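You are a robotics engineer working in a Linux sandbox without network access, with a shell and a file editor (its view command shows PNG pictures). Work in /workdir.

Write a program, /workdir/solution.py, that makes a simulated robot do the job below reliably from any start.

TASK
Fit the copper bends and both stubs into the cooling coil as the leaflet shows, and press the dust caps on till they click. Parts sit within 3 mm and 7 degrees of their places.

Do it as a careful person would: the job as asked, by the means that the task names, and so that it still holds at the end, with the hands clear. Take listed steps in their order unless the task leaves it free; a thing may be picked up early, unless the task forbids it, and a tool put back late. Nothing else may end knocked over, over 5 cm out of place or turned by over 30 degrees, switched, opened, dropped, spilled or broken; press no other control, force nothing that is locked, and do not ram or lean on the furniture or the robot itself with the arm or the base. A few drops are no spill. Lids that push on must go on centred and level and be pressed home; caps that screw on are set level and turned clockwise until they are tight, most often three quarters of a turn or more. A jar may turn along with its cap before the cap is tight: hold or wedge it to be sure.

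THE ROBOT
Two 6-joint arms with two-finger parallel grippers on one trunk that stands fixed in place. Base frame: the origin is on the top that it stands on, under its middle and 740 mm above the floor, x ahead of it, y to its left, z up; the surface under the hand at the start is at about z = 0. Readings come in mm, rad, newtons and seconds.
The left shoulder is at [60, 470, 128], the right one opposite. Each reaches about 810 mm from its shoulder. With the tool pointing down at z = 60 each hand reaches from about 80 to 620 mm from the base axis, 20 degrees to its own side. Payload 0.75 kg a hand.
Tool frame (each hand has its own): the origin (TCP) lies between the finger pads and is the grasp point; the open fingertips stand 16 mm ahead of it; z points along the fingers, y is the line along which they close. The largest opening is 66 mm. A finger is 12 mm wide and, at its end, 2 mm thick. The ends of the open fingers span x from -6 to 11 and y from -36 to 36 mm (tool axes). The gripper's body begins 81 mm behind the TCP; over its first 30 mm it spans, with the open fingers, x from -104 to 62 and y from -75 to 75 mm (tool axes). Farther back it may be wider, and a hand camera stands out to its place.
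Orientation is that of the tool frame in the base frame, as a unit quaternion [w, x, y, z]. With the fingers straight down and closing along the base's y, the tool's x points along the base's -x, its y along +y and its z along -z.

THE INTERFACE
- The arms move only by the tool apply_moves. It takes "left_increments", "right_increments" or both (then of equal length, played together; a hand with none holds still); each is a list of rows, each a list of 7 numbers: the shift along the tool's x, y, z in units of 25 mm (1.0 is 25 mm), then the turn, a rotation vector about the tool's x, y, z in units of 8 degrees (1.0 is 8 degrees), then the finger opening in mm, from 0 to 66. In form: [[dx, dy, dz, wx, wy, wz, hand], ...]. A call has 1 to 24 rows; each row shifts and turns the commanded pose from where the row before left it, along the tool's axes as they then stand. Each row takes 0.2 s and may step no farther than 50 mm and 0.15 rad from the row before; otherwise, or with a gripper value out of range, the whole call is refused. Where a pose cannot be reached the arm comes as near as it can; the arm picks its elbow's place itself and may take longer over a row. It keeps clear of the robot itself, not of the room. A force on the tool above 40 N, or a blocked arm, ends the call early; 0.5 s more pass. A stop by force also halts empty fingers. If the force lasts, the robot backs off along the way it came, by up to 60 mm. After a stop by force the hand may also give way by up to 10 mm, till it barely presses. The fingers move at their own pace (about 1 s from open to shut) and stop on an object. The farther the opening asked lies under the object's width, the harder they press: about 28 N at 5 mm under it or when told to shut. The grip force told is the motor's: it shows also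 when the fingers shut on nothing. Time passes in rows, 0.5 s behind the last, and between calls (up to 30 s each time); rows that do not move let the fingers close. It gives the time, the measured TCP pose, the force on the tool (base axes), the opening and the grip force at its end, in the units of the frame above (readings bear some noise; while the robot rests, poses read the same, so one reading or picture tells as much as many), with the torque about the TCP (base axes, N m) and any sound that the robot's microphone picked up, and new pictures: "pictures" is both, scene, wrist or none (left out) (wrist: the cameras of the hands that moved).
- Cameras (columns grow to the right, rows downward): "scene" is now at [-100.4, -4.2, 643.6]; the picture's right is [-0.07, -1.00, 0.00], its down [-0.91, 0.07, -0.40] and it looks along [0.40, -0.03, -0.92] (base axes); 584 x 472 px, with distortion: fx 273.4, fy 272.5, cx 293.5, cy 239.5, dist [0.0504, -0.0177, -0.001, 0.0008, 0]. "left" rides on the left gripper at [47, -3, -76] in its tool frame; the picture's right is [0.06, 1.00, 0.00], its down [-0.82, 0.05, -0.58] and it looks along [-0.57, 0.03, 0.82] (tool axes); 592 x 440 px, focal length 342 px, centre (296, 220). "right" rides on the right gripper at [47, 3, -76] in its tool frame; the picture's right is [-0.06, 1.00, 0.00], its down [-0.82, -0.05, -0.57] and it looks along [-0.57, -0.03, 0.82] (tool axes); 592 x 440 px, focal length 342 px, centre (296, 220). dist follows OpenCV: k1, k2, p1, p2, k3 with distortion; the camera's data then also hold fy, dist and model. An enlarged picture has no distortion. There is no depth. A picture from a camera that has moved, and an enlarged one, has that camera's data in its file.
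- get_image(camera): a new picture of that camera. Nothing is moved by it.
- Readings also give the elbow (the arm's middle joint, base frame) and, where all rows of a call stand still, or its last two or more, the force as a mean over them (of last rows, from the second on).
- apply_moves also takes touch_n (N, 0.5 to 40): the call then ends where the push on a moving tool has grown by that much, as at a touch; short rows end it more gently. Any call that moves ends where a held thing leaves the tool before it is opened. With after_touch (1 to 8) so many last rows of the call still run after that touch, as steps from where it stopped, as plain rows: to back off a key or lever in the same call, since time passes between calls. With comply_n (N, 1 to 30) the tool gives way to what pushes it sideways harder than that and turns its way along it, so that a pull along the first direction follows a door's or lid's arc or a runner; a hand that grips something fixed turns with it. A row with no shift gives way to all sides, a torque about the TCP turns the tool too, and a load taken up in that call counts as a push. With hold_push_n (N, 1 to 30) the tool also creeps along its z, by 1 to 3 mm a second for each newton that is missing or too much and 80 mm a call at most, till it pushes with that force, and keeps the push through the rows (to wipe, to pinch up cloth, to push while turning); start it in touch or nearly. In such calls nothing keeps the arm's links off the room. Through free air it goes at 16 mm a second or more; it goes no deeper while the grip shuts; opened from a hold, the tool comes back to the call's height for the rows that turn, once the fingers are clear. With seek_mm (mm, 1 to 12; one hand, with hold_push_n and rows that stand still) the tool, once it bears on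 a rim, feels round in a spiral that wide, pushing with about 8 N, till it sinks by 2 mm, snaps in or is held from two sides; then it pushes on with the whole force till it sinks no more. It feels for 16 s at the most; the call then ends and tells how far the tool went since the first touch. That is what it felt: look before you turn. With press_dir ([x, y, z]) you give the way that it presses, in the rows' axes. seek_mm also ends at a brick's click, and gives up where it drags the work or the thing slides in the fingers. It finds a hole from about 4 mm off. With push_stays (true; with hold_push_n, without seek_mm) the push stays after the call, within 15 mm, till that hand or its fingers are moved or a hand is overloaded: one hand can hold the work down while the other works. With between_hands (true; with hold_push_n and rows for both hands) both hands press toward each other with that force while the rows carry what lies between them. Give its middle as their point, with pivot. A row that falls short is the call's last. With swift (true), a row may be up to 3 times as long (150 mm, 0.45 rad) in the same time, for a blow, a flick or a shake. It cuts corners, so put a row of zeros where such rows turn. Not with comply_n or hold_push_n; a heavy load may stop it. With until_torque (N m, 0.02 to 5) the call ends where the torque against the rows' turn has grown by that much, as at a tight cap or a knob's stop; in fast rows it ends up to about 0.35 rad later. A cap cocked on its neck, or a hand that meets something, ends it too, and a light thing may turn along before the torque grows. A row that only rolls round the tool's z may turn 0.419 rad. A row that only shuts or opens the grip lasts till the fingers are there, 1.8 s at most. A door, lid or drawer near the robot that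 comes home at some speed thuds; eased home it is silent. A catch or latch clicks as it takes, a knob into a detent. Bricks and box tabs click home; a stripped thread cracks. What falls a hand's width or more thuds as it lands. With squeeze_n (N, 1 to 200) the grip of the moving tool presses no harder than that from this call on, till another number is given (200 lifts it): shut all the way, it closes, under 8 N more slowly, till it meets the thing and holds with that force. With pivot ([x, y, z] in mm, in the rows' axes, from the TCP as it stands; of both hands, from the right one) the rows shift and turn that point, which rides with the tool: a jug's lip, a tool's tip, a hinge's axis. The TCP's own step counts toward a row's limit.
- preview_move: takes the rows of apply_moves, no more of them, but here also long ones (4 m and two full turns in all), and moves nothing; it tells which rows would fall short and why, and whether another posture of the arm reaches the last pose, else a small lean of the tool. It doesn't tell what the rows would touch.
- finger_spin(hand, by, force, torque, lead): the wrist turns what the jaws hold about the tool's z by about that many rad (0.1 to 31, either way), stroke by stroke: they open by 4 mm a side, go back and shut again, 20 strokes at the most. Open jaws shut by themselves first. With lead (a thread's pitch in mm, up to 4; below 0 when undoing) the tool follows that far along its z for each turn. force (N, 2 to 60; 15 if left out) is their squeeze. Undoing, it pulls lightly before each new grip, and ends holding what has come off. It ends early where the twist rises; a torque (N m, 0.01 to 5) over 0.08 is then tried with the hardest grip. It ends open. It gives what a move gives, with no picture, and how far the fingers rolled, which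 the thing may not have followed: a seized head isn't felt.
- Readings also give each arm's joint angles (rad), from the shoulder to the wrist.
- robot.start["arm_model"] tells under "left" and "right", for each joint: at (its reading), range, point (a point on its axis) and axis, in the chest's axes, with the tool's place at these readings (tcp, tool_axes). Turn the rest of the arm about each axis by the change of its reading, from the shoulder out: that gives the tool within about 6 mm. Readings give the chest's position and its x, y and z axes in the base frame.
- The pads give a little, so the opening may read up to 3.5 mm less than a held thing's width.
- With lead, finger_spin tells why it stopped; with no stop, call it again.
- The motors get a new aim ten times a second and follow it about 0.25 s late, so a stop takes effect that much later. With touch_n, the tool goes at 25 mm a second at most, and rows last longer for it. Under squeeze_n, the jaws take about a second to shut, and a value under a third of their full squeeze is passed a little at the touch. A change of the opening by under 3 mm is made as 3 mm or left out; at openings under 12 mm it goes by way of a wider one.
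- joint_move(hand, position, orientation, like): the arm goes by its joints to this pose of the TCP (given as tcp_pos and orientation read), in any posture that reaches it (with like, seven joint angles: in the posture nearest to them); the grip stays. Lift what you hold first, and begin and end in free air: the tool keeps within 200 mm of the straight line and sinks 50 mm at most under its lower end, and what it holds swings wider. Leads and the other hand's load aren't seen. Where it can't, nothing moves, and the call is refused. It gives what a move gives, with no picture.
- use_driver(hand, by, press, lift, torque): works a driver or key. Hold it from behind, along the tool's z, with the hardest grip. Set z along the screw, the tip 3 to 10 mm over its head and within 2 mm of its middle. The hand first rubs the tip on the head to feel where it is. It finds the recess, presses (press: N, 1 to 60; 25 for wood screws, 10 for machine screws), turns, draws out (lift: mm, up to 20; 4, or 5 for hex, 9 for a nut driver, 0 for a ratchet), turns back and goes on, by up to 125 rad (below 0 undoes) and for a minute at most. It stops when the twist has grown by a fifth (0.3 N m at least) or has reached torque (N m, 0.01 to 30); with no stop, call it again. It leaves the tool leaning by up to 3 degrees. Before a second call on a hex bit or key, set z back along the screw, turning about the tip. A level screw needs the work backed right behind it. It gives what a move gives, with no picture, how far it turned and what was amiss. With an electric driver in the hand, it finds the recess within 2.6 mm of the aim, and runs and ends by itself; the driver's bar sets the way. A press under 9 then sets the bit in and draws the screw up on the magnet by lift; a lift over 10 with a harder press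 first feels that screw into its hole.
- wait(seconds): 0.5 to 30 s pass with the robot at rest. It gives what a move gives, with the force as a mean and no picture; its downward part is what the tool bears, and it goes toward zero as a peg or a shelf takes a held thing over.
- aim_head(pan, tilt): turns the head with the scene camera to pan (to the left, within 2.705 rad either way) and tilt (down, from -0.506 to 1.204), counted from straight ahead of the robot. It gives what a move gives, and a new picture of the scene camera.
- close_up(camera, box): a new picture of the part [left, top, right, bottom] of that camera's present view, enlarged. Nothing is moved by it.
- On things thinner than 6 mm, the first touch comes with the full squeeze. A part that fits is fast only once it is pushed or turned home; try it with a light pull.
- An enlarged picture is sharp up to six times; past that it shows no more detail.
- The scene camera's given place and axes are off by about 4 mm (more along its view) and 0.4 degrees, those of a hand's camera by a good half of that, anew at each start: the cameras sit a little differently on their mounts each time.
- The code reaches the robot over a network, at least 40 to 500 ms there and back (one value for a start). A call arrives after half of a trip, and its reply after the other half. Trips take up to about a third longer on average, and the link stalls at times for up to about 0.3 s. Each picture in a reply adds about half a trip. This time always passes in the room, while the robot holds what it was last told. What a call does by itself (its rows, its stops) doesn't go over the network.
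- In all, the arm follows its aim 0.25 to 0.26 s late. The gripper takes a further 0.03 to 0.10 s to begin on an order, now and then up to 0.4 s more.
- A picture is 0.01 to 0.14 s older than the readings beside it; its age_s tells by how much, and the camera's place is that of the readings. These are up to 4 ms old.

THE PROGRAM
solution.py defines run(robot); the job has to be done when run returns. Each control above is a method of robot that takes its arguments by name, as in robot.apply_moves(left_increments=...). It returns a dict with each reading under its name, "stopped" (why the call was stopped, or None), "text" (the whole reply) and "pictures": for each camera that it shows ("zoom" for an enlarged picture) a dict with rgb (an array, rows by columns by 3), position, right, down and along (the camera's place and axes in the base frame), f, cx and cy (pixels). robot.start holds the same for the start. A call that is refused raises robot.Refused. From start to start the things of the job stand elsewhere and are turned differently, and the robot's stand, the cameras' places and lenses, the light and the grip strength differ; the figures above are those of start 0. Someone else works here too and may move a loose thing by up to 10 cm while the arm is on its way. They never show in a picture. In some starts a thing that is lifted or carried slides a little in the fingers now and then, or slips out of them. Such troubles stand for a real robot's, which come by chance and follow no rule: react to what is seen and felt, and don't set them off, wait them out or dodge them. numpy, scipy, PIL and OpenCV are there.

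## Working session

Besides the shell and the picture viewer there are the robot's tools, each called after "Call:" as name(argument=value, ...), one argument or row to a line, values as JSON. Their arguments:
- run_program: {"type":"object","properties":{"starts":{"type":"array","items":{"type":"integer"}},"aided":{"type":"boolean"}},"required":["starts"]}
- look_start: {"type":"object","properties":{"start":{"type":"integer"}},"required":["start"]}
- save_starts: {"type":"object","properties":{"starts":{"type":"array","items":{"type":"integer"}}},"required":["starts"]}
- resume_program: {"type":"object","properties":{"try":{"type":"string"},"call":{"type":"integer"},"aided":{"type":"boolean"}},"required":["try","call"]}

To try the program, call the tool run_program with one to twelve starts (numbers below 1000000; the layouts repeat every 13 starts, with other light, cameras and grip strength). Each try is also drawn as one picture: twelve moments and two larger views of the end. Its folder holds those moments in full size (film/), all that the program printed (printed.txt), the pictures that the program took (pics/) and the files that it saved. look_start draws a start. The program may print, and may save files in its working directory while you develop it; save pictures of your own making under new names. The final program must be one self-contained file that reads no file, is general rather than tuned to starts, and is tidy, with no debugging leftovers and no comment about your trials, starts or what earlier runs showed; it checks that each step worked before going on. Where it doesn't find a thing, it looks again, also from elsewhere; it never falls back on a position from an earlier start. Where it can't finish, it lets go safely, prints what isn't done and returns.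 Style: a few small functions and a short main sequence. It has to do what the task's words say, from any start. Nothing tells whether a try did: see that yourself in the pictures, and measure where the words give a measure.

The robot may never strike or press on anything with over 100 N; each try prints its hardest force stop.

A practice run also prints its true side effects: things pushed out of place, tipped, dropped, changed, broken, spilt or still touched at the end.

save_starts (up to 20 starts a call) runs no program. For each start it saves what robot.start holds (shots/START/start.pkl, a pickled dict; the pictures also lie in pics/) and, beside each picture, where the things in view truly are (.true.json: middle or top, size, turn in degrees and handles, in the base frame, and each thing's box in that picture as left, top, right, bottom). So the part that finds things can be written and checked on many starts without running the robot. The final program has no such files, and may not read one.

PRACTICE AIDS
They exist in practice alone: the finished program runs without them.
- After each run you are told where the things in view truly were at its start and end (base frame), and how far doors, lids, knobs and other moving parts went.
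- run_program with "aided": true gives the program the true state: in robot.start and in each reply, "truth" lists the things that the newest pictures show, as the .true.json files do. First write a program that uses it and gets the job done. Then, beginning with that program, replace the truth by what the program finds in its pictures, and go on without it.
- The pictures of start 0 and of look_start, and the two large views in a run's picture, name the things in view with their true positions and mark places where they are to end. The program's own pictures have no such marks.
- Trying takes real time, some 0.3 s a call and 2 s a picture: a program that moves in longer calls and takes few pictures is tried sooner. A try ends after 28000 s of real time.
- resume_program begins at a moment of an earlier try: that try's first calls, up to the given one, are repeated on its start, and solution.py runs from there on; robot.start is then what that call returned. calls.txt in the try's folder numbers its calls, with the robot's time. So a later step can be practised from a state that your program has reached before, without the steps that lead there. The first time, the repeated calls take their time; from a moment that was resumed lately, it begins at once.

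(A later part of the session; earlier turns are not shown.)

Call:
run_program(
  starts=[88,89,90,91,92,93,94,95,96,97,98,99],
  aided=false,
)

```text
start 88: the program ran to its end; ended at 1240 s after 656 calls; force stops 0; side effects: none; picture: runs/029_start88/film.png
truly, at the start (base frame, mm): narrow coil bend middle [207.0, 412.0, 35.0], turned -115.0 degrees; narrow coil bend middle [249.0, 393.0, 35.0], turned -115.0 degrees; narrow coil bend middle [291.0, 374.0, 35.0], turned -115.0 degrees; narrow coil bend middle [333.0, 354.0, 35.0], turned -115.0 degrees; narrow coil bend middle [186.0, -185.0, 35.0], turned -111.0 degrees; narrow coil bend middle [229.0, -201.0, 35.0], turned -111.0 degrees; wide coil bend middle [272.0, -217.0, 37.0], turned -111.0 degrees; inlet stub middle [-5.0, -129.0, 36.0], turned -158.0 degrees; wide outlet stub middle [386.0, -134.0, 31.0], turned 100.0 degrees; red dust cap middle [512.0, -135.0, 9.0], turned 143.0 degrees; blue dust cap middle [441.0, -278.0, 9.0], turned 109.0 degrees; finned cooling coil middle [223.0, 74.0, 62.0], turned -90.0 degrees; drilled kitting block middle [250.0, -209.0, 10.0], turned -21.0 degrees; leaflet middle [576.0, 137.0, 133.0], turned -97.0 degrees; drilled kitting block middle [270.0, 383.0, 10.0], turned -25.0 degrees
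truly, at the end (base frame, mm): narrow coil bend middle [201.0, 159.0, 139.0], turned -89.0 degrees; narrow coil bend middle [245.0, 140.0, 139.0], turned 91.0 degrees; narrow coil bend middle [201.0, 84.0, 139.0], turned 90.0 degrees; narrow coil bend middle [245.0, 65.0, 139.0], turned 90.0 degrees; narrow coil bend middle [201.0, 8.0, 139.0], turned -90.0 degrees; narrow coil bend middle [245.0, -12.0, 139.0], turned -90.0 degrees; wide coil bend middle [223.0, -59.0, 141.0], turned 157.0 degrees; inlet stub middle [201.0, 217.0, 148.0], turned -91.0 degrees; wide outlet stub middle [245.0, 197.0, 143.0], turned 151.0 degrees; red dust cap middle [201.0, 217.0, 181.0], turned 176.0 degrees; blue dust cap middle [245.0, 198.0, 171.0], turned 176.0 degrees; drilled kitting block middle [270.0, 383.0, 10.0], turned -25.0 degrees; drilled kitting block middle [249.0, -211.0, 10.0], turned -20.0 degrees
Looking again, because the red cap is not as it was seen.
All parts are fitted.

start 89: the program ran to its end; ended at 1247 s after 615 calls; force stops 0; side effects: none; picture: runs/029_start89/film.png
truly, at the start (base frame, mm): narrow coil bend middle [340.0, 371.0, 35.0], turned -129.0 degrees; narrow coil bend middle [376.0, 342.0, 35.0], turned -129.0 degrees; narrow coil bend middle [412.0, 314.0, 35.0], turned -129.0 degrees; narrow coil bend middle [448.0, 285.0, 35.0], turned -129.0 degrees; narrow coil bend middle [207.0, -246.0, 35.0], turned -76.0 degrees; narrow coil bend middle [251.0, -234.0, 35.0], turned -76.0 degrees; wide coil bend middle [296.0, -223.0, 37.0], turned -76.0 degrees; inlet stub middle [328.0, 13.0, 36.0], turned -176.0 degrees; wide outlet stub middle [391.0, -10.0, 31.0], turned 104.0 degrees; red dust cap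 middle [331.0, -111.0, 9.0], turned 48.0 degrees; blue dust cap middle [407.0, -85.0, 9.0], turned -3.0 degrees; finned cooling coil middle [223.0, 74.0, 62.0], turned -90.0 degrees; drilled kitting block middle [274.0, -229.0, 10.0], turned 14.0 degrees; drilled kitting block middle [394.0, 328.0, 10.0], turned -39.0 degrees; leaflet middle [610.0, 54.0, 133.0], turned -91.0 degrees
truly, at the end (base frame, mm): narrow coil bend middle [201.0, 159.0, 139.0], turned 90.0 degrees; narrow coil bend middle [245.0, 141.0, 139.0], turned 90.0 degrees; narrow coil bend middle [201.0, 84.0, 139.0], turned 90.0 degrees; narrow coil bend middle [245.0, 64.0, 139.0], turned 90.0 degrees; narrow coil bend middle [245.0, -11.0, 139.0], turned -90.0 degrees; narrow coil bend middle [201.0, 7.0, 139.0], turned -90.0 degrees; wide coil bend middle [223.0, -59.0, 141.0], turned 157.0 degrees; inlet stub middle [201.0, 217.0, 148.0], turned -135.0 degrees; wide outlet stub middle [245.0, 198.0, 143.0], turned 145.0 degrees; red dust cap middle [201.0, 217.0, 181.0], turned 29.0 degrees; blue dust cap middle [245.0, 198.0, 171.0], turned 47.0 degrees; drilled kitting block middle [392.0, 329.0, 10.0], turned -39.0 degrees; drilled kitting block middle [272.0, -230.0, 10.0], turned 14.0 degrees
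All parts are fitted.

start 90: the program ran to its end; ended at 1228 s after 678 calls; force stops 0; side effects: none; picture: runs/029_start90/film.png
truly, at the start (base frame, mm): narrow coil bend middle [117.0, 305.0, 35.0], turned -84.0 degrees; narrow coil bend middle [162.0, 310.0, 35.0], turned -84.0 degrees; narrow coil bend middle [208.0, 314.0, 35.0], turned -84.0 degrees; narrow coil bend middle [254.0, 319.0, 35.0], turned -84.0 degrees; narrow coil bend middle [151.0, -227.0, 35.0], turned -89.0 degrees; narrow coil bend middle [197.0, -226.0, 35.0], turned -89.0 degrees; wide coil bend middle [243.0, -225.0, 37.0], turned -89.0 degrees; inlet stub middle [140.0, -336.0, 36.0], turned 141.0 degrees; wide outlet stub middle [42.0, -281.0, 31.0], turned -122.0 degrees; red dust cap middle [1.0, -253.0, 9.0], turned -159.0 degrees; blue dust cap middle [53.0, -92.0, 9.0], turned 90.0 degrees; finned cooling coil middle [173.0, 24.0, 62.0], turned -90.0 degrees; drilled kitting block middle [220.0, -226.0, 10.0], turned 1.0 degrees; leaflet middle [510.0, 9.0, 133.0], turned -81.0 degrees; drilled kitting block middle [185.0, 312.0, 10.0], turned 6.0 degrees
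truly, at the end (base frame, mm): narrow coil bend middle [195.0, 14.0, 139.0], turned -90.0 degrees; narrow coil bend middle [151.0, 33.0, 139.0], turned -90.0 degrees; narrow coil bend middle [195.0, 91.0, 139.0], turned -90.0 degrees; narrow coil bend middle [151.0, 110.0, 139.0], turned -90.0 degrees; narrow coil bend middle [195.0, -61.0, 139.0], turned -90.0 degrees; narrow coil bend middle [151.0, -43.0, 139.0], turned -90.0 degrees; wide coil bend middle [173.0, -109.0, 141.0], turned -23.0 degrees; inlet stub middle [151.0, 167.0, 148.0], turned 104.0 degrees; wide outlet stub middle [195.0, 147.0, 143.0], turned -14.0 degrees; red dust cap middle [151.0, 167.0, 181.0], turned 178.0 degrees; blue dust cap middle [195.0, 147.0, 171.0], turned 138.0 degrees; drilled kitting block middle [185.0, 312.0, 10.0], turned 6.0 degrees; drilled kitting block middle [221.0, -226.0, 10.0], turned 1.0 degrees
Looking again, because the red cap is not as it was seen.
All parts are fitted.

start 91: the program ran to its end; ended at 968 s after 553 calls; force stops 0; side effects: none; picture: runs/029_start91/film.png
truly, at the start (base frame, mm): narrow coil bend middle [80.0, 271.0, 35.0], turned -97.0 degrees; narrow coil bend middle [126.0, 265.0, 35.0], turned -97.0 degrees; narrow coil bend middle [172.0, 259.0, 35.0], turned -97.0 degrees; narrow coil bend middle [217.0, 253.0, 35.0], turned -97.0 degrees; narrow coil bend middle [54.0, -310.0, 35.0], turned -84.0 degrees; narrow coil bend middle [99.0, -305.0, 35.0], turned -84.0 degrees; wide coil bend middle [145.0, -301.0, 37.0], turned -84.0 degrees; inlet stub middle [252.0, -256.0, 36.0], turned 29.0 degrees; wide outlet stub middle [219.0, 56.0, 31.0], turned -86.0 degrees; red dust cap middle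 [211.0, -410.0, 9.0], turned 40.0 degrees; blue dust cap middle [240.0, -138.0, 9.0], turned 88.0 degrees; leaflet middle [440.0, -1.0, 133.0], turned -98.0 degrees; finned cooling coil middle [123.0, -26.0, 62.0], turned -90.0 degrees; drilled kitting block middle [122.0, -303.0, 10.0], turned 6.0 degrees; drilled kitting block middle [149.0, 262.0, 10.0], turned -7.0 degrees
truly, at the end (base frame, mm): narrow coil bend middle [101.0, 59.0, 139.0], turned -90.0 degrees; narrow coil bend middle [145.0, 41.0, 139.0], turned -90.0 degrees; narrow coil bend middle [101.0, -17.0, 139.0], turned -90.0 degrees; narrow coil bend middle [145.0, -36.0, 139.0], turned -90.0 degrees; narrow coil bend middle [145.0, -111.0, 139.0], turned -90.0 degrees; narrow coil bend middle [101.0, -92.0, 139.0], turned -90.0 degrees; wide coil bend middle [123.0, -159.0, 141.0], turned -23.0 degrees; inlet stub middle [101.0, 116.0, 148.0], turned 76.0 degrees; wide outlet stub middle [145.0, 98.0, 143.0], turned -122.0 degrees; red dust cap middle [101.0, 116.0, 181.0], turned 119.0 degrees; blue dust cap middle [145.0, 98.0, 171.0], turned 35.0 degrees; drilled kitting block middle [122.0, -303.0, 10.0], turned 6.0 degrees; drilled kitting block middle [148.0, 264.0, 10.0], turned -8.0 degrees
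All parts are fitted.

start 92: the program ran to its end; ended at 932 s after 553 calls; force stops 0; side effects: none; picture: runs/029_start92/film.png
truly, at the start (base frame, mm): narrow coil bend middle [118.0, -246.0, 35.0], turned 114.0 degrees; narrow coil bend middle [76.0, -265.0, 35.0], turned 114.0 degrees; narrow coil bend middle [34.0, -284.0, 35.0], turned 114.0 degrees; narrow coil bend middle [-8.0, -302.0, 35.0], turned 114.0 degrees; narrow coil bend middle [175.0, 257.0, 35.0], turned 86.0 degrees; narrow coil bend middle [129.0, 260.0, 35.0], turned 86.0 degrees; wide coil bend middle [83.0, 264.0, 37.0], turned 86.0 degrees; inlet stub middle [304.0, 310.0, 36.0], turned -166.0 degrees; wide outlet stub middle [110.0, 158.0, 31.0], turned 101.0 degrees; blue dust cap middle [220.0, 396.0, 9.0], turned -59.0 degrees; drilled kitting block middle [106.0, 262.0, 10.0], turned 176.0 degrees; drilled kitting block middle [55.0, -274.0, 10.0], turned -156.0 degrees
truly, at the end (base frame, mm): narrow coil bend middle [205.0, -15.0, 139.0], turned 90.0 degrees; narrow coil bend middle [249.0, -33.0, 139.0], turned 90.0 degrees; narrow coil bend middle [205.0, -90.0, 139.0], turned 90.0 degrees; narrow coil bend middle [249.0, -109.0, 139.0], turned 90.0 degrees; narrow coil bend middle [249.0, 43.0, 139.0], turned 90.0 degrees; narrow coil bend middle [205.0, 61.0, 139.0], turned 90.0 degrees; wide coil bend middle [227.0, 109.0, 141.0], turned 157.0 degrees; inlet stub middle [249.0, -166.0, 148.0], turned 165.0 degrees; wide outlet stub middle [205.0, -148.0, 143.0], turned 71.0 degrees; red dust cap middle [249.0, -166.0, 181.0], turned 41.0 degrees; blue dust cap middle [205.0, -148.0, 171.0], turned -10.0 degrees; drilled kitting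 block middle [107.0, 262.0, 10.0], turned 176.0 degrees; drilled kitting block middle [55.0, -274.0, 10.0], turned -156.0 degrees
All parts are fitted.

start 93: the program ran to its end; ended at 919 s after 573 calls; force stops 0; side effects: none; picture: runs/029_start93/film.png
truly, at the start (base frame, mm): narrow coil bend middle [226.0, 371.0, 35.0], turned -92.0 degrees; narrow coil bend middle [272.0, 369.0, 35.0], turned -92.0 degrees; narrow coil bend middle [318.0, 367.0, 35.0], turned -92.0 degrees; narrow coil bend middle [364.0, 365.0, 35.0], turned -92.0 degrees; narrow coil bend middle [104.0, -197.0, 35.0], turned -98.0 degrees; narrow coil bend middle [149.0, -203.0, 35.0], turned -98.0 degrees; wide coil bend middle [195.0, -209.0, 37.0], turned -98.0 degrees; inlet stub middle [337.0, 85.0, 36.0], turned 13.0 degrees; wide outlet stub middle [354.0, -124.0, 31.0], turned -25.0 degrees; red dust cap middle [389.0, -74.0, 9.0], turned 125.0 degrees; blue dust cap middle [157.0, -321.0, 9.0], turned 35.0 degrees; finned cooling coil middle [223.0, 74.0, 62.0], turned -90.0 degrees; leaflet middle [550.0, 201.0, 133.0], turned -91.0 degrees; drilled kitting block middle [172.0, -206.0, 10.0], turned -8.0 degrees; drilled kitting block middle [295.0, 368.0, 10.0], turned -2.0 degrees
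truly, at the end (base frame, mm): narrow coil bend middle [201.0, 159.0, 139.0], turned -90.0 degrees; narrow coil bend middle [245.0, 140.0, 139.0], turned -91.0 degrees; narrow coil bend middle [201.0, 83.0, 139.0], turned -90.0 degrees; narrow coil bend middle [245.0, 64.0, 139.0], turned -90.0 degrees; narrow coil bend middle [201.0, 8.0, 139.0], turned -90.0 degrees; narrow coil bend middle [245.0, -11.0, 139.0], turned -90.0 degrees; wide coil bend middle [223.0, -59.0, 141.0], turned 157.0 degrees; inlet stub middle [201.0, 216.0, 148.0], turned 44.0 degrees; wide outlet stub middle [245.0, 198.0, 143.0], turned -12.0 degrees; red dust cap middle [201.0, 216.0, 181.0], turned 120.0 degrees; blue dust cap middle [245.0, 198.0, 171.0], turned -170.0 degrees; drilled kitting block middle [294.0, 368.0, 10.0], turned -2.0 degrees; drilled kitting block middle [172.0, -208.0, 10.0], turned -7.0 degrees; leaflet middle [550.0, 201.0, 133.0], turned -91.0 degrees
All parts are fitted.

start 94: the program ran to its end; ended at 1056 s after 579 calls; force stops 0; side effects: none; picture: runs/029_start94/film.png
truly, at the start (base frame, mm): narrow coil bend middle [264.0, 353.0, 35.0], turned -79.0 degrees; narrow coil bend middle [309.0, 362.0, 35.0], turned -79.0 degrees; narrow coil bend middle [354.0, 371.0, 35.0], turned -79.0 degrees; narrow coil bend middle [399.0, 380.0, 35.0], turned -79.0 degrees; narrow coil bend middle [244.0, -199.0, 35.0], turned -99.0 degrees; narrow coil bend middle [290.0, -206.0, 35.0], turned -99.0 degrees; wide coil bend middle [335.0, -213.0, 37.0], turned -99.0 degrees; inlet stub middle [331.0, -90.0, 36.0], turned -4.0 degrees; wide outlet stub middle [390.0, 68.0, 31.0], turned -51.0 degrees; red dust cap middle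 [118.0, -207.0, 9.0], turned -42.0 degrees; blue dust cap middle [402.0, -120.0, 9.0], turned -145.0 degrees; finned cooling coil middle [223.0, 74.0, 62.0], turned -90.0 degrees; drilled kitting block middle [331.0, 366.0, 10.0], turned 11.0 degrees; drilled kitting block middle [312.0, -210.0, 10.0], turned -9.0 degrees; leaflet middle [567.0, 26.0, 133.0], turned -89.0 degrees
truly, at the end (base frame, mm): narrow coil bend middle [245.0, 64.0, 139.0], turned -90.0 degrees; narrow coil bend middle [201.0, 83.0, 139.0], turned -90.0 degrees; narrow coil bend middle [245.0, 140.0, 139.0], turned -90.0 degrees; narrow coil bend middle [201.0, 160.0, 139.0], turned -90.0 degrees; narrow coil bend middle [201.0, 7.0, 139.0], turned -90.0 degrees; narrow coil bend middle [245.0, -11.0, 139.0], turned -90.0 degrees; wide coil bend middle [223.0, -59.0, 141.0], turned 157.0 degrees; inlet stub middle [201.0, 217.0, 148.0], turned 14.0 degrees; wide outlet stub middle [245.0, 197.0, 143.0], turned -44.0 degrees; red dust cap middle [201.0, 217.0, 181.0], turned -29.0 degrees; blue dust cap middle [245.0, 197.0, 171.0], turned -104.0 degrees; drilled kitting block middle [331.0, 366.0, 10.0], turned 11.0 degrees; drilled kitting block middle [310.0, -211.0, 10.0], turned -9.0 degrees
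All parts are fitted.

start 95: the program ran to its end; ended at 1017 s after 615 calls; force stops 0; side effects: none; picture: runs/029_start95/film.png
truly, at the start (base frame, mm): narrow coil bend middle [223.0, 385.0, 35.0], turned -110.0 degrees; narrow coil bend middle [267.0, 370.0, 35.0], turned -110.0 degrees; narrow coil bend middle [310.0, 355.0, 35.0], turned -110.0 degrees; narrow coil bend middle [353.0, 339.0, 35.0], turned -110.0 degrees; narrow coil bend middle [192.0, -246.0, 35.0], turned -74.0 degrees; narrow coil bend middle [236.0, -234.0, 35.0], turned -74.0 degrees; wide coil bend middle [280.0, -221.0, 37.0], turned -74.0 degrees; inlet stub middle [366.0, -236.0, 36.0], turned -20.0 degrees; wide outlet stub middle [386.0, -57.0, 31.0], turned 71.0 degrees; red dust cap middle [488.0, -190.0, 9.0], turned 129.0 degrees; blue dust cap middle [322.0, -42.0, 9.0], turned 168.0 degrees; finned cooling coil middle [223.0, 74.0, 62.0], turned -90.0 degrees; drilled kitting block middle [258.0, -228.0, 10.0], turned 16.0 degrees; leaflet middle [537.0, 101.0, 133.0], turned -97.0 degrees; drilled kitting block middle [288.0, 362.0, 10.0], turned -20.0 degrees
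truly, at the end (base frame, mm): narrow coil bend middle [201.0, 160.0, 139.0], turned 90.0 degrees; narrow coil bend middle [245.0, 140.0, 139.0], turned -90.0 degrees; narrow coil bend middle [201.0, 84.0, 139.0], turned -90.0 degrees; narrow coil bend middle [245.0, 64.0, 139.0], turned -90.0 degrees; narrow coil bend middle [245.0, -11.0, 139.0], turned -90.0 degrees; narrow coil bend middle [201.0, 8.0, 139.0], turned -89.0 degrees; wide coil bend middle [223.0, -59.0, 141.0], turned 157.0 degrees; inlet stub middle [201.0, 216.0, 148.0], turned 31.0 degrees; wide outlet stub middle [245.0, 197.0, 143.0], turned -49.0 degrees; red dust cap middle [201.0, 216.0, 181.0], turned 89.0 degrees; blue dust cap middle [245.0, 197.0, 171.0], turned -100.0 degrees; drilled kitting block middle [288.0, 362.0, 10.0], turned -20.0 degrees; drilled kitting block middle [258.0, -228.0, 10.0], turned 16.0 degrees
All parts are fitted.

start 96: the program ran to its end; ended at 931 s after 572 calls; force stops 0; side effects: none; picture: runs/029_start96/film.png
truly, at the start (base frame, mm): narrow coil bend middle [233.0, 368.0, 35.0], turned -72.0 degrees; narrow coil bend middle [277.0, 382.0, 35.0], turned -72.0 degrees; narrow coil bend middle [321.0, 396.0, 35.0], turned -72.0 degrees; narrow coil bend middle [365.0, 410.0, 35.0], turned -72.0 degrees; narrow coil bend middle [329.0, -179.0, 35.0], turned -91.0 degrees; narrow coil bend middle [375.0, -180.0, 35.0], turned -91.0 degrees; wide coil bend middle [420.0, -181.0, 37.0], turned -91.0 degrees; inlet stub middle [183.0, -173.0, 36.0], turned 140.0 degrees; wide outlet stub middle [396.0, 121.0, 31.0], turned 173.0 degrees; red dust cap middle [157.0, -4.0, 9.0], turned -173.0 degrees; blue dust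 cap middle [272.0, -219.0, 9.0], turned 119.0 degrees; finned cooling coil middle [273.0, 74.0, 62.0], turned -90.0 degrees; drilled kitting block middle [398.0, -181.0, 10.0], turned -1.0 degrees; drilled kitting block middle [299.0, 389.0, 10.0], turned 18.0 degrees; leaflet middle [641.0, 156.0, 133.0], turned -91.0 degrees
truly, at the end (base frame, mm): narrow coil bend middle [295.0, 65.0, 139.0], turned -90.0 degrees; narrow coil bend middle [251.0, 83.0, 139.0], turned -90.0 degrees; narrow coil bend middle [295.0, 140.0, 139.0], turned -90.0 degrees; narrow coil bend middle [251.0, 160.0, 139.0], turned -90.0 degrees; narrow coil bend middle [251.0, 7.0, 139.0], turned -91.0 degrees; narrow coil bend middle [295.0, -12.0, 139.0], turned -91.0 degrees; wide coil bend middle [273.0, -59.0, 141.0], turned 157.0 degrees; inlet stub middle [251.0, 216.0, 148.0], turned 121.0 degrees; wide outlet stub middle [295.0, 198.0, 143.0], turned -91.0 degrees; red dust cap middle [251.0, 216.0, 181.0], turned -178.0 degrees; blue dust cap middle [295.0, 198.0, 171.0], turned 179.0 degrees; drilled kitting block middle [297.0, 390.0, 10.0], turned 18.0 degrees; drilled kitting block middle [396.0, -182.0, 10.0], turned -1.0 degrees; seal carton middle [198.0, -820.0, 9.0], turned -98.0 degrees
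All parts are fitted.

start 97: the program ran to its end; ended at 1099 s after 609 calls; force stops 0; side effects: none; picture: runs/029_start97/film.png
truly, at the start (base frame, mm): narrow coil bend middle [192.0, 291.0, 35.0], turned -52.0 degrees; narrow coil bend middle [229.0, 319.0, 35.0], turned -52.0 degrees; narrow coil bend middle [265.0, 348.0, 35.0], turned -52.0 degrees; narrow coil bend middle [301.0, 376.0, 35.0], turned -52.0 degrees; narrow coil bend middle [129.0, -247.0, 35.0], turned -85.0 degrees; narrow coil bend middle [174.0, -243.0, 35.0], turned -85.0 degrees; wide coil bend middle [220.0, -239.0, 37.0], turned -85.0 degrees; inlet stub middle [370.0, -236.0, 36.0], turned 95.0 degrees; wide outlet stub middle [427.0, -43.0, 31.0], turned 93.0 degrees; red dust cap middle [512.0, -133.0, 9.0], turned 9.0 degrees; blue dust cap middle [548.0, -224.0, 9.0], turned -9.0 degrees; finned cooling coil middle [273.0, 24.0, 62.0], turned -90.0 degrees; drilled kitting block middle [197.0, -241.0, 10.0], turned 5.0 degrees; drilled kitting block middle [247.0, 334.0, 10.0], turned 38.0 degrees; leaflet middle [657.0, 135.0, 133.0], turned -88.0 degrees
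truly, at the end (base frame, mm): narrow coil bend middle [295.0, 14.0, 139.0], turned -90.0 degrees; narrow coil bend middle [251.0, 33.0, 139.0], turned -90.0 degrees; narrow coil bend middle [295.0, 90.0, 139.0], turned -90.0 degrees; narrow coil bend middle [251.0, 109.0, 139.0], turned -90.0 degrees; narrow coil bend middle [295.0, -61.0, 139.0], turned -90.0 degrees; narrow coil bend middle [251.0, -42.0, 139.0], turned -90.0 degrees; wide coil bend middle [273.0, -109.0, 141.0], turned 157.0 degrees; inlet stub middle [251.0, 166.0, 148.0], turned 90.0 degrees; wide outlet stub middle [295.0, 147.0, 143.0], turned 14.0 degrees; red dust cap middle [251.0, 166.0, 181.0], turned 71.0 degrees; blue dust cap middle [295.0, 147.0, 171.0], turned 90.0 degrees; drilled kitting block middle [247.0, 334.0, 10.0], turned 38.0 degrees; drilled kitting block middle [197.0, -243.0, 10.0], turned 6.0 degrees
All parts are fitted.

start 98: the program ran to its end; ended at 1023 s after 612 calls; force stops 0; side effects: none; picture: runs/029_start98/film.png
truly, at the start (base frame, mm): narrow coil bend middle [153.0, 348.0, 35.0], turned -91.0 degrees; narrow coil bend middle [199.0, 346.0, 35.0], turned -91.0 degrees; narrow coil bend middle [245.0, 345.0, 35.0], turned -91.0 degrees; narrow coil bend middle [291.0, 344.0, 35.0], turned -91.0 degrees; narrow coil bend middle [194.0, -191.0, 35.0], turned -90.0 degrees; narrow coil bend middle [240.0, -191.0, 35.0], turned -90.0 degrees; wide coil bend middle [286.0, -191.0, 37.0], turned -90.0 degrees; inlet stub middle [400.0, 127.0, 36.0], turned -66.0 degrees; wide outlet stub middle [346.0, -106.0, 31.0], turned 98.0 degrees; red dust cap middle [70.0, -286.0, 9.0], turned -69.0 degrees; blue dust cap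 middle [144.0, -229.0, 9.0], turned 167.0 degrees; finned cooling coil middle [223.0, 74.0, 62.0], turned -90.0 degrees; drilled kitting block middle [263.0, -191.0, 10.0], turned 0.0 degrees; leaflet middle [559.0, 30.0, 133.0], turned -81.0 degrees; drilled kitting block middle [222.0, 346.0, 10.0], turned -1.0 degrees
truly, at the end (base frame, mm): narrow coil bend middle [201.0, 159.0, 139.0], turned -90.0 degrees; narrow coil bend middle [245.0, 140.0, 139.0], turned -90.0 degrees; narrow coil bend middle [201.0, 83.0, 139.0], turned -90.0 degrees; narrow coil bend middle [245.0, 64.0, 139.0], turned -90.0 degrees; narrow coil bend middle [201.0, 7.0, 139.0], turned -90.0 degrees; narrow coil bend middle [245.0, -11.0, 139.0], turned -90.0 degrees; wide coil bend middle [223.0, -59.0, 141.0], turned 157.0 degrees; inlet stub middle [201.0, 217.0, 148.0], turned -122.0 degrees; wide outlet stub middle [245.0, 197.0, 143.0], turned 104.0 degrees; red dust cap middle [201.0, 217.0, 181.0], turned -24.0 degrees; blue dust cap middle [245.0, 197.0, 171.0], turned -50.0 degrees; drilled kitting block middle [222.0, 346.0, 10.0], turned -1.0 degrees; drilled kitting block middle [262.0, -194.0, 10.0], turned 1.0 degrees
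All parts are fitted.

start 99: the program ran to its end; ended at 980 s after 604 calls; force stops 0; side effects: none; picture: runs/029_start99/film.png
truly, at the start (base frame, mm): narrow coil bend middle [271.0, 360.0, 35.0], turned -85.0 degrees; narrow coil bend middle [317.0, 364.0, 35.0], turned -85.0 degrees; narrow coil bend middle [363.0, 368.0, 35.0], turned -85.0 degrees; narrow coil bend middle [408.0, 373.0, 35.0], turned -85.0 degrees; narrow coil bend middle [165.0, -216.0, 35.0], turned -85.0 degrees; narrow coil bend middle [211.0, -212.0, 35.0], turned -85.0 degrees; wide coil bend middle [257.0, -208.0, 37.0], turned -85.0 degrees; inlet stub middle [322.0, -109.0, 36.0], turned -92.0 degrees; wide outlet stub middle [74.0, -72.0, 31.0], turned 37.0 degrees; red dust cap middle [359.0, -41.0, 9.0], turned 109.0 degrees; blue dust cap middle [228.0, -301.0, 9.0], turned 13.0 degrees; finned cooling coil middle [223.0, 74.0, 62.0], turned -90.0 degrees; drilled kitting block middle [234.0, -210.0, 10.0], turned 5.0 degrees; leaflet middle [563.0, 14.0, 133.0], turned -102.0 degrees; drilled kitting block middle [340.0, 366.0, 10.0], turned 5.0 degrees
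truly, at the end (base frame, mm): narrow coil bend middle [245.0, 64.0, 139.0], turned -90.0 degrees; narrow coil bend middle [201.0, 83.0, 139.0], turned -90.0 degrees; narrow coil bend middle [245.0, 141.0, 139.0], turned -90.0 degrees; narrow coil bend middle [201.0, 159.0, 139.0], turned -90.0 degrees; narrow coil bend middle [245.0, -12.0, 139.0], turned -90.0 degrees; narrow coil bend middle [201.0, 8.0, 139.0], turned -91.0 degrees; wide coil bend middle [223.0, -59.0, 141.0], turned 157.0 degrees; inlet stub middle [201.0, 216.0, 148.0], turned -165.0 degrees; wide outlet stub middle [245.0, 197.0, 143.0], turned 166.0 degrees; red dust cap middle [201.0, 216.0, 181.0], turned 153.0 degrees; blue dust cap middle [245.0, 197.0, 171.0], turned 32.0 degrees; drilled kitting block middle [340.0, 367.0, 10.0], turned 6.0 degrees; drilled kitting block middle [234.0, -210.0, 10.0], turned 5.0 degrees
All parts are fitted.
```

```bash
cd /workdir; cmp solution.py runs/029_start99/solution.py && echo "solution.py is the tested file"; cat runs/029_start*/printed.txt | sort | uniq -c
```

```text
solution.py is the tested file
     12 All parts are fitted.
      2 Looking again, because the red cap is not as it was seen.
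```

View /workdir/runs/029_start88/film.png

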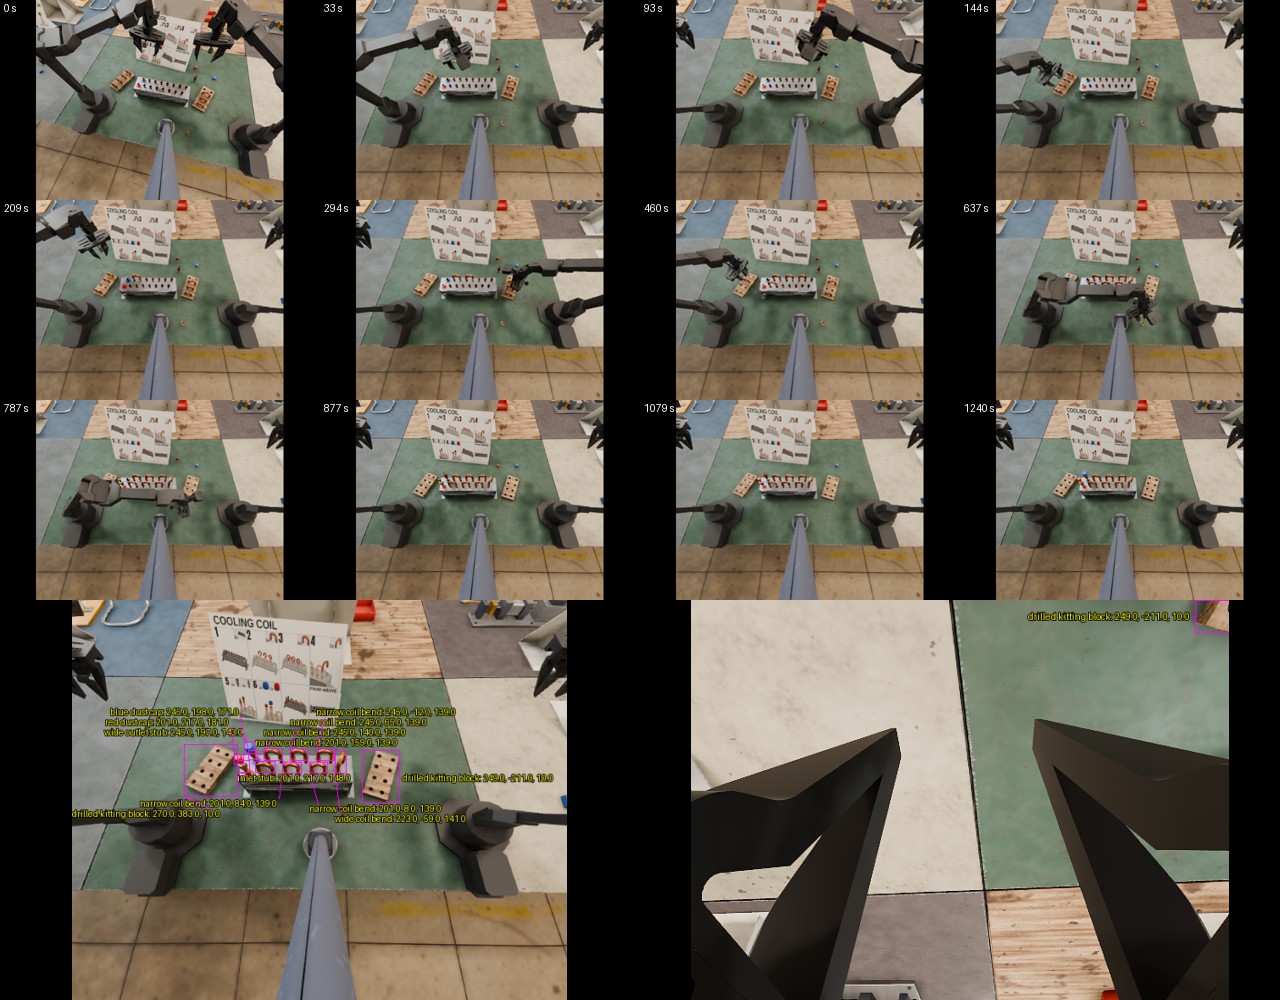

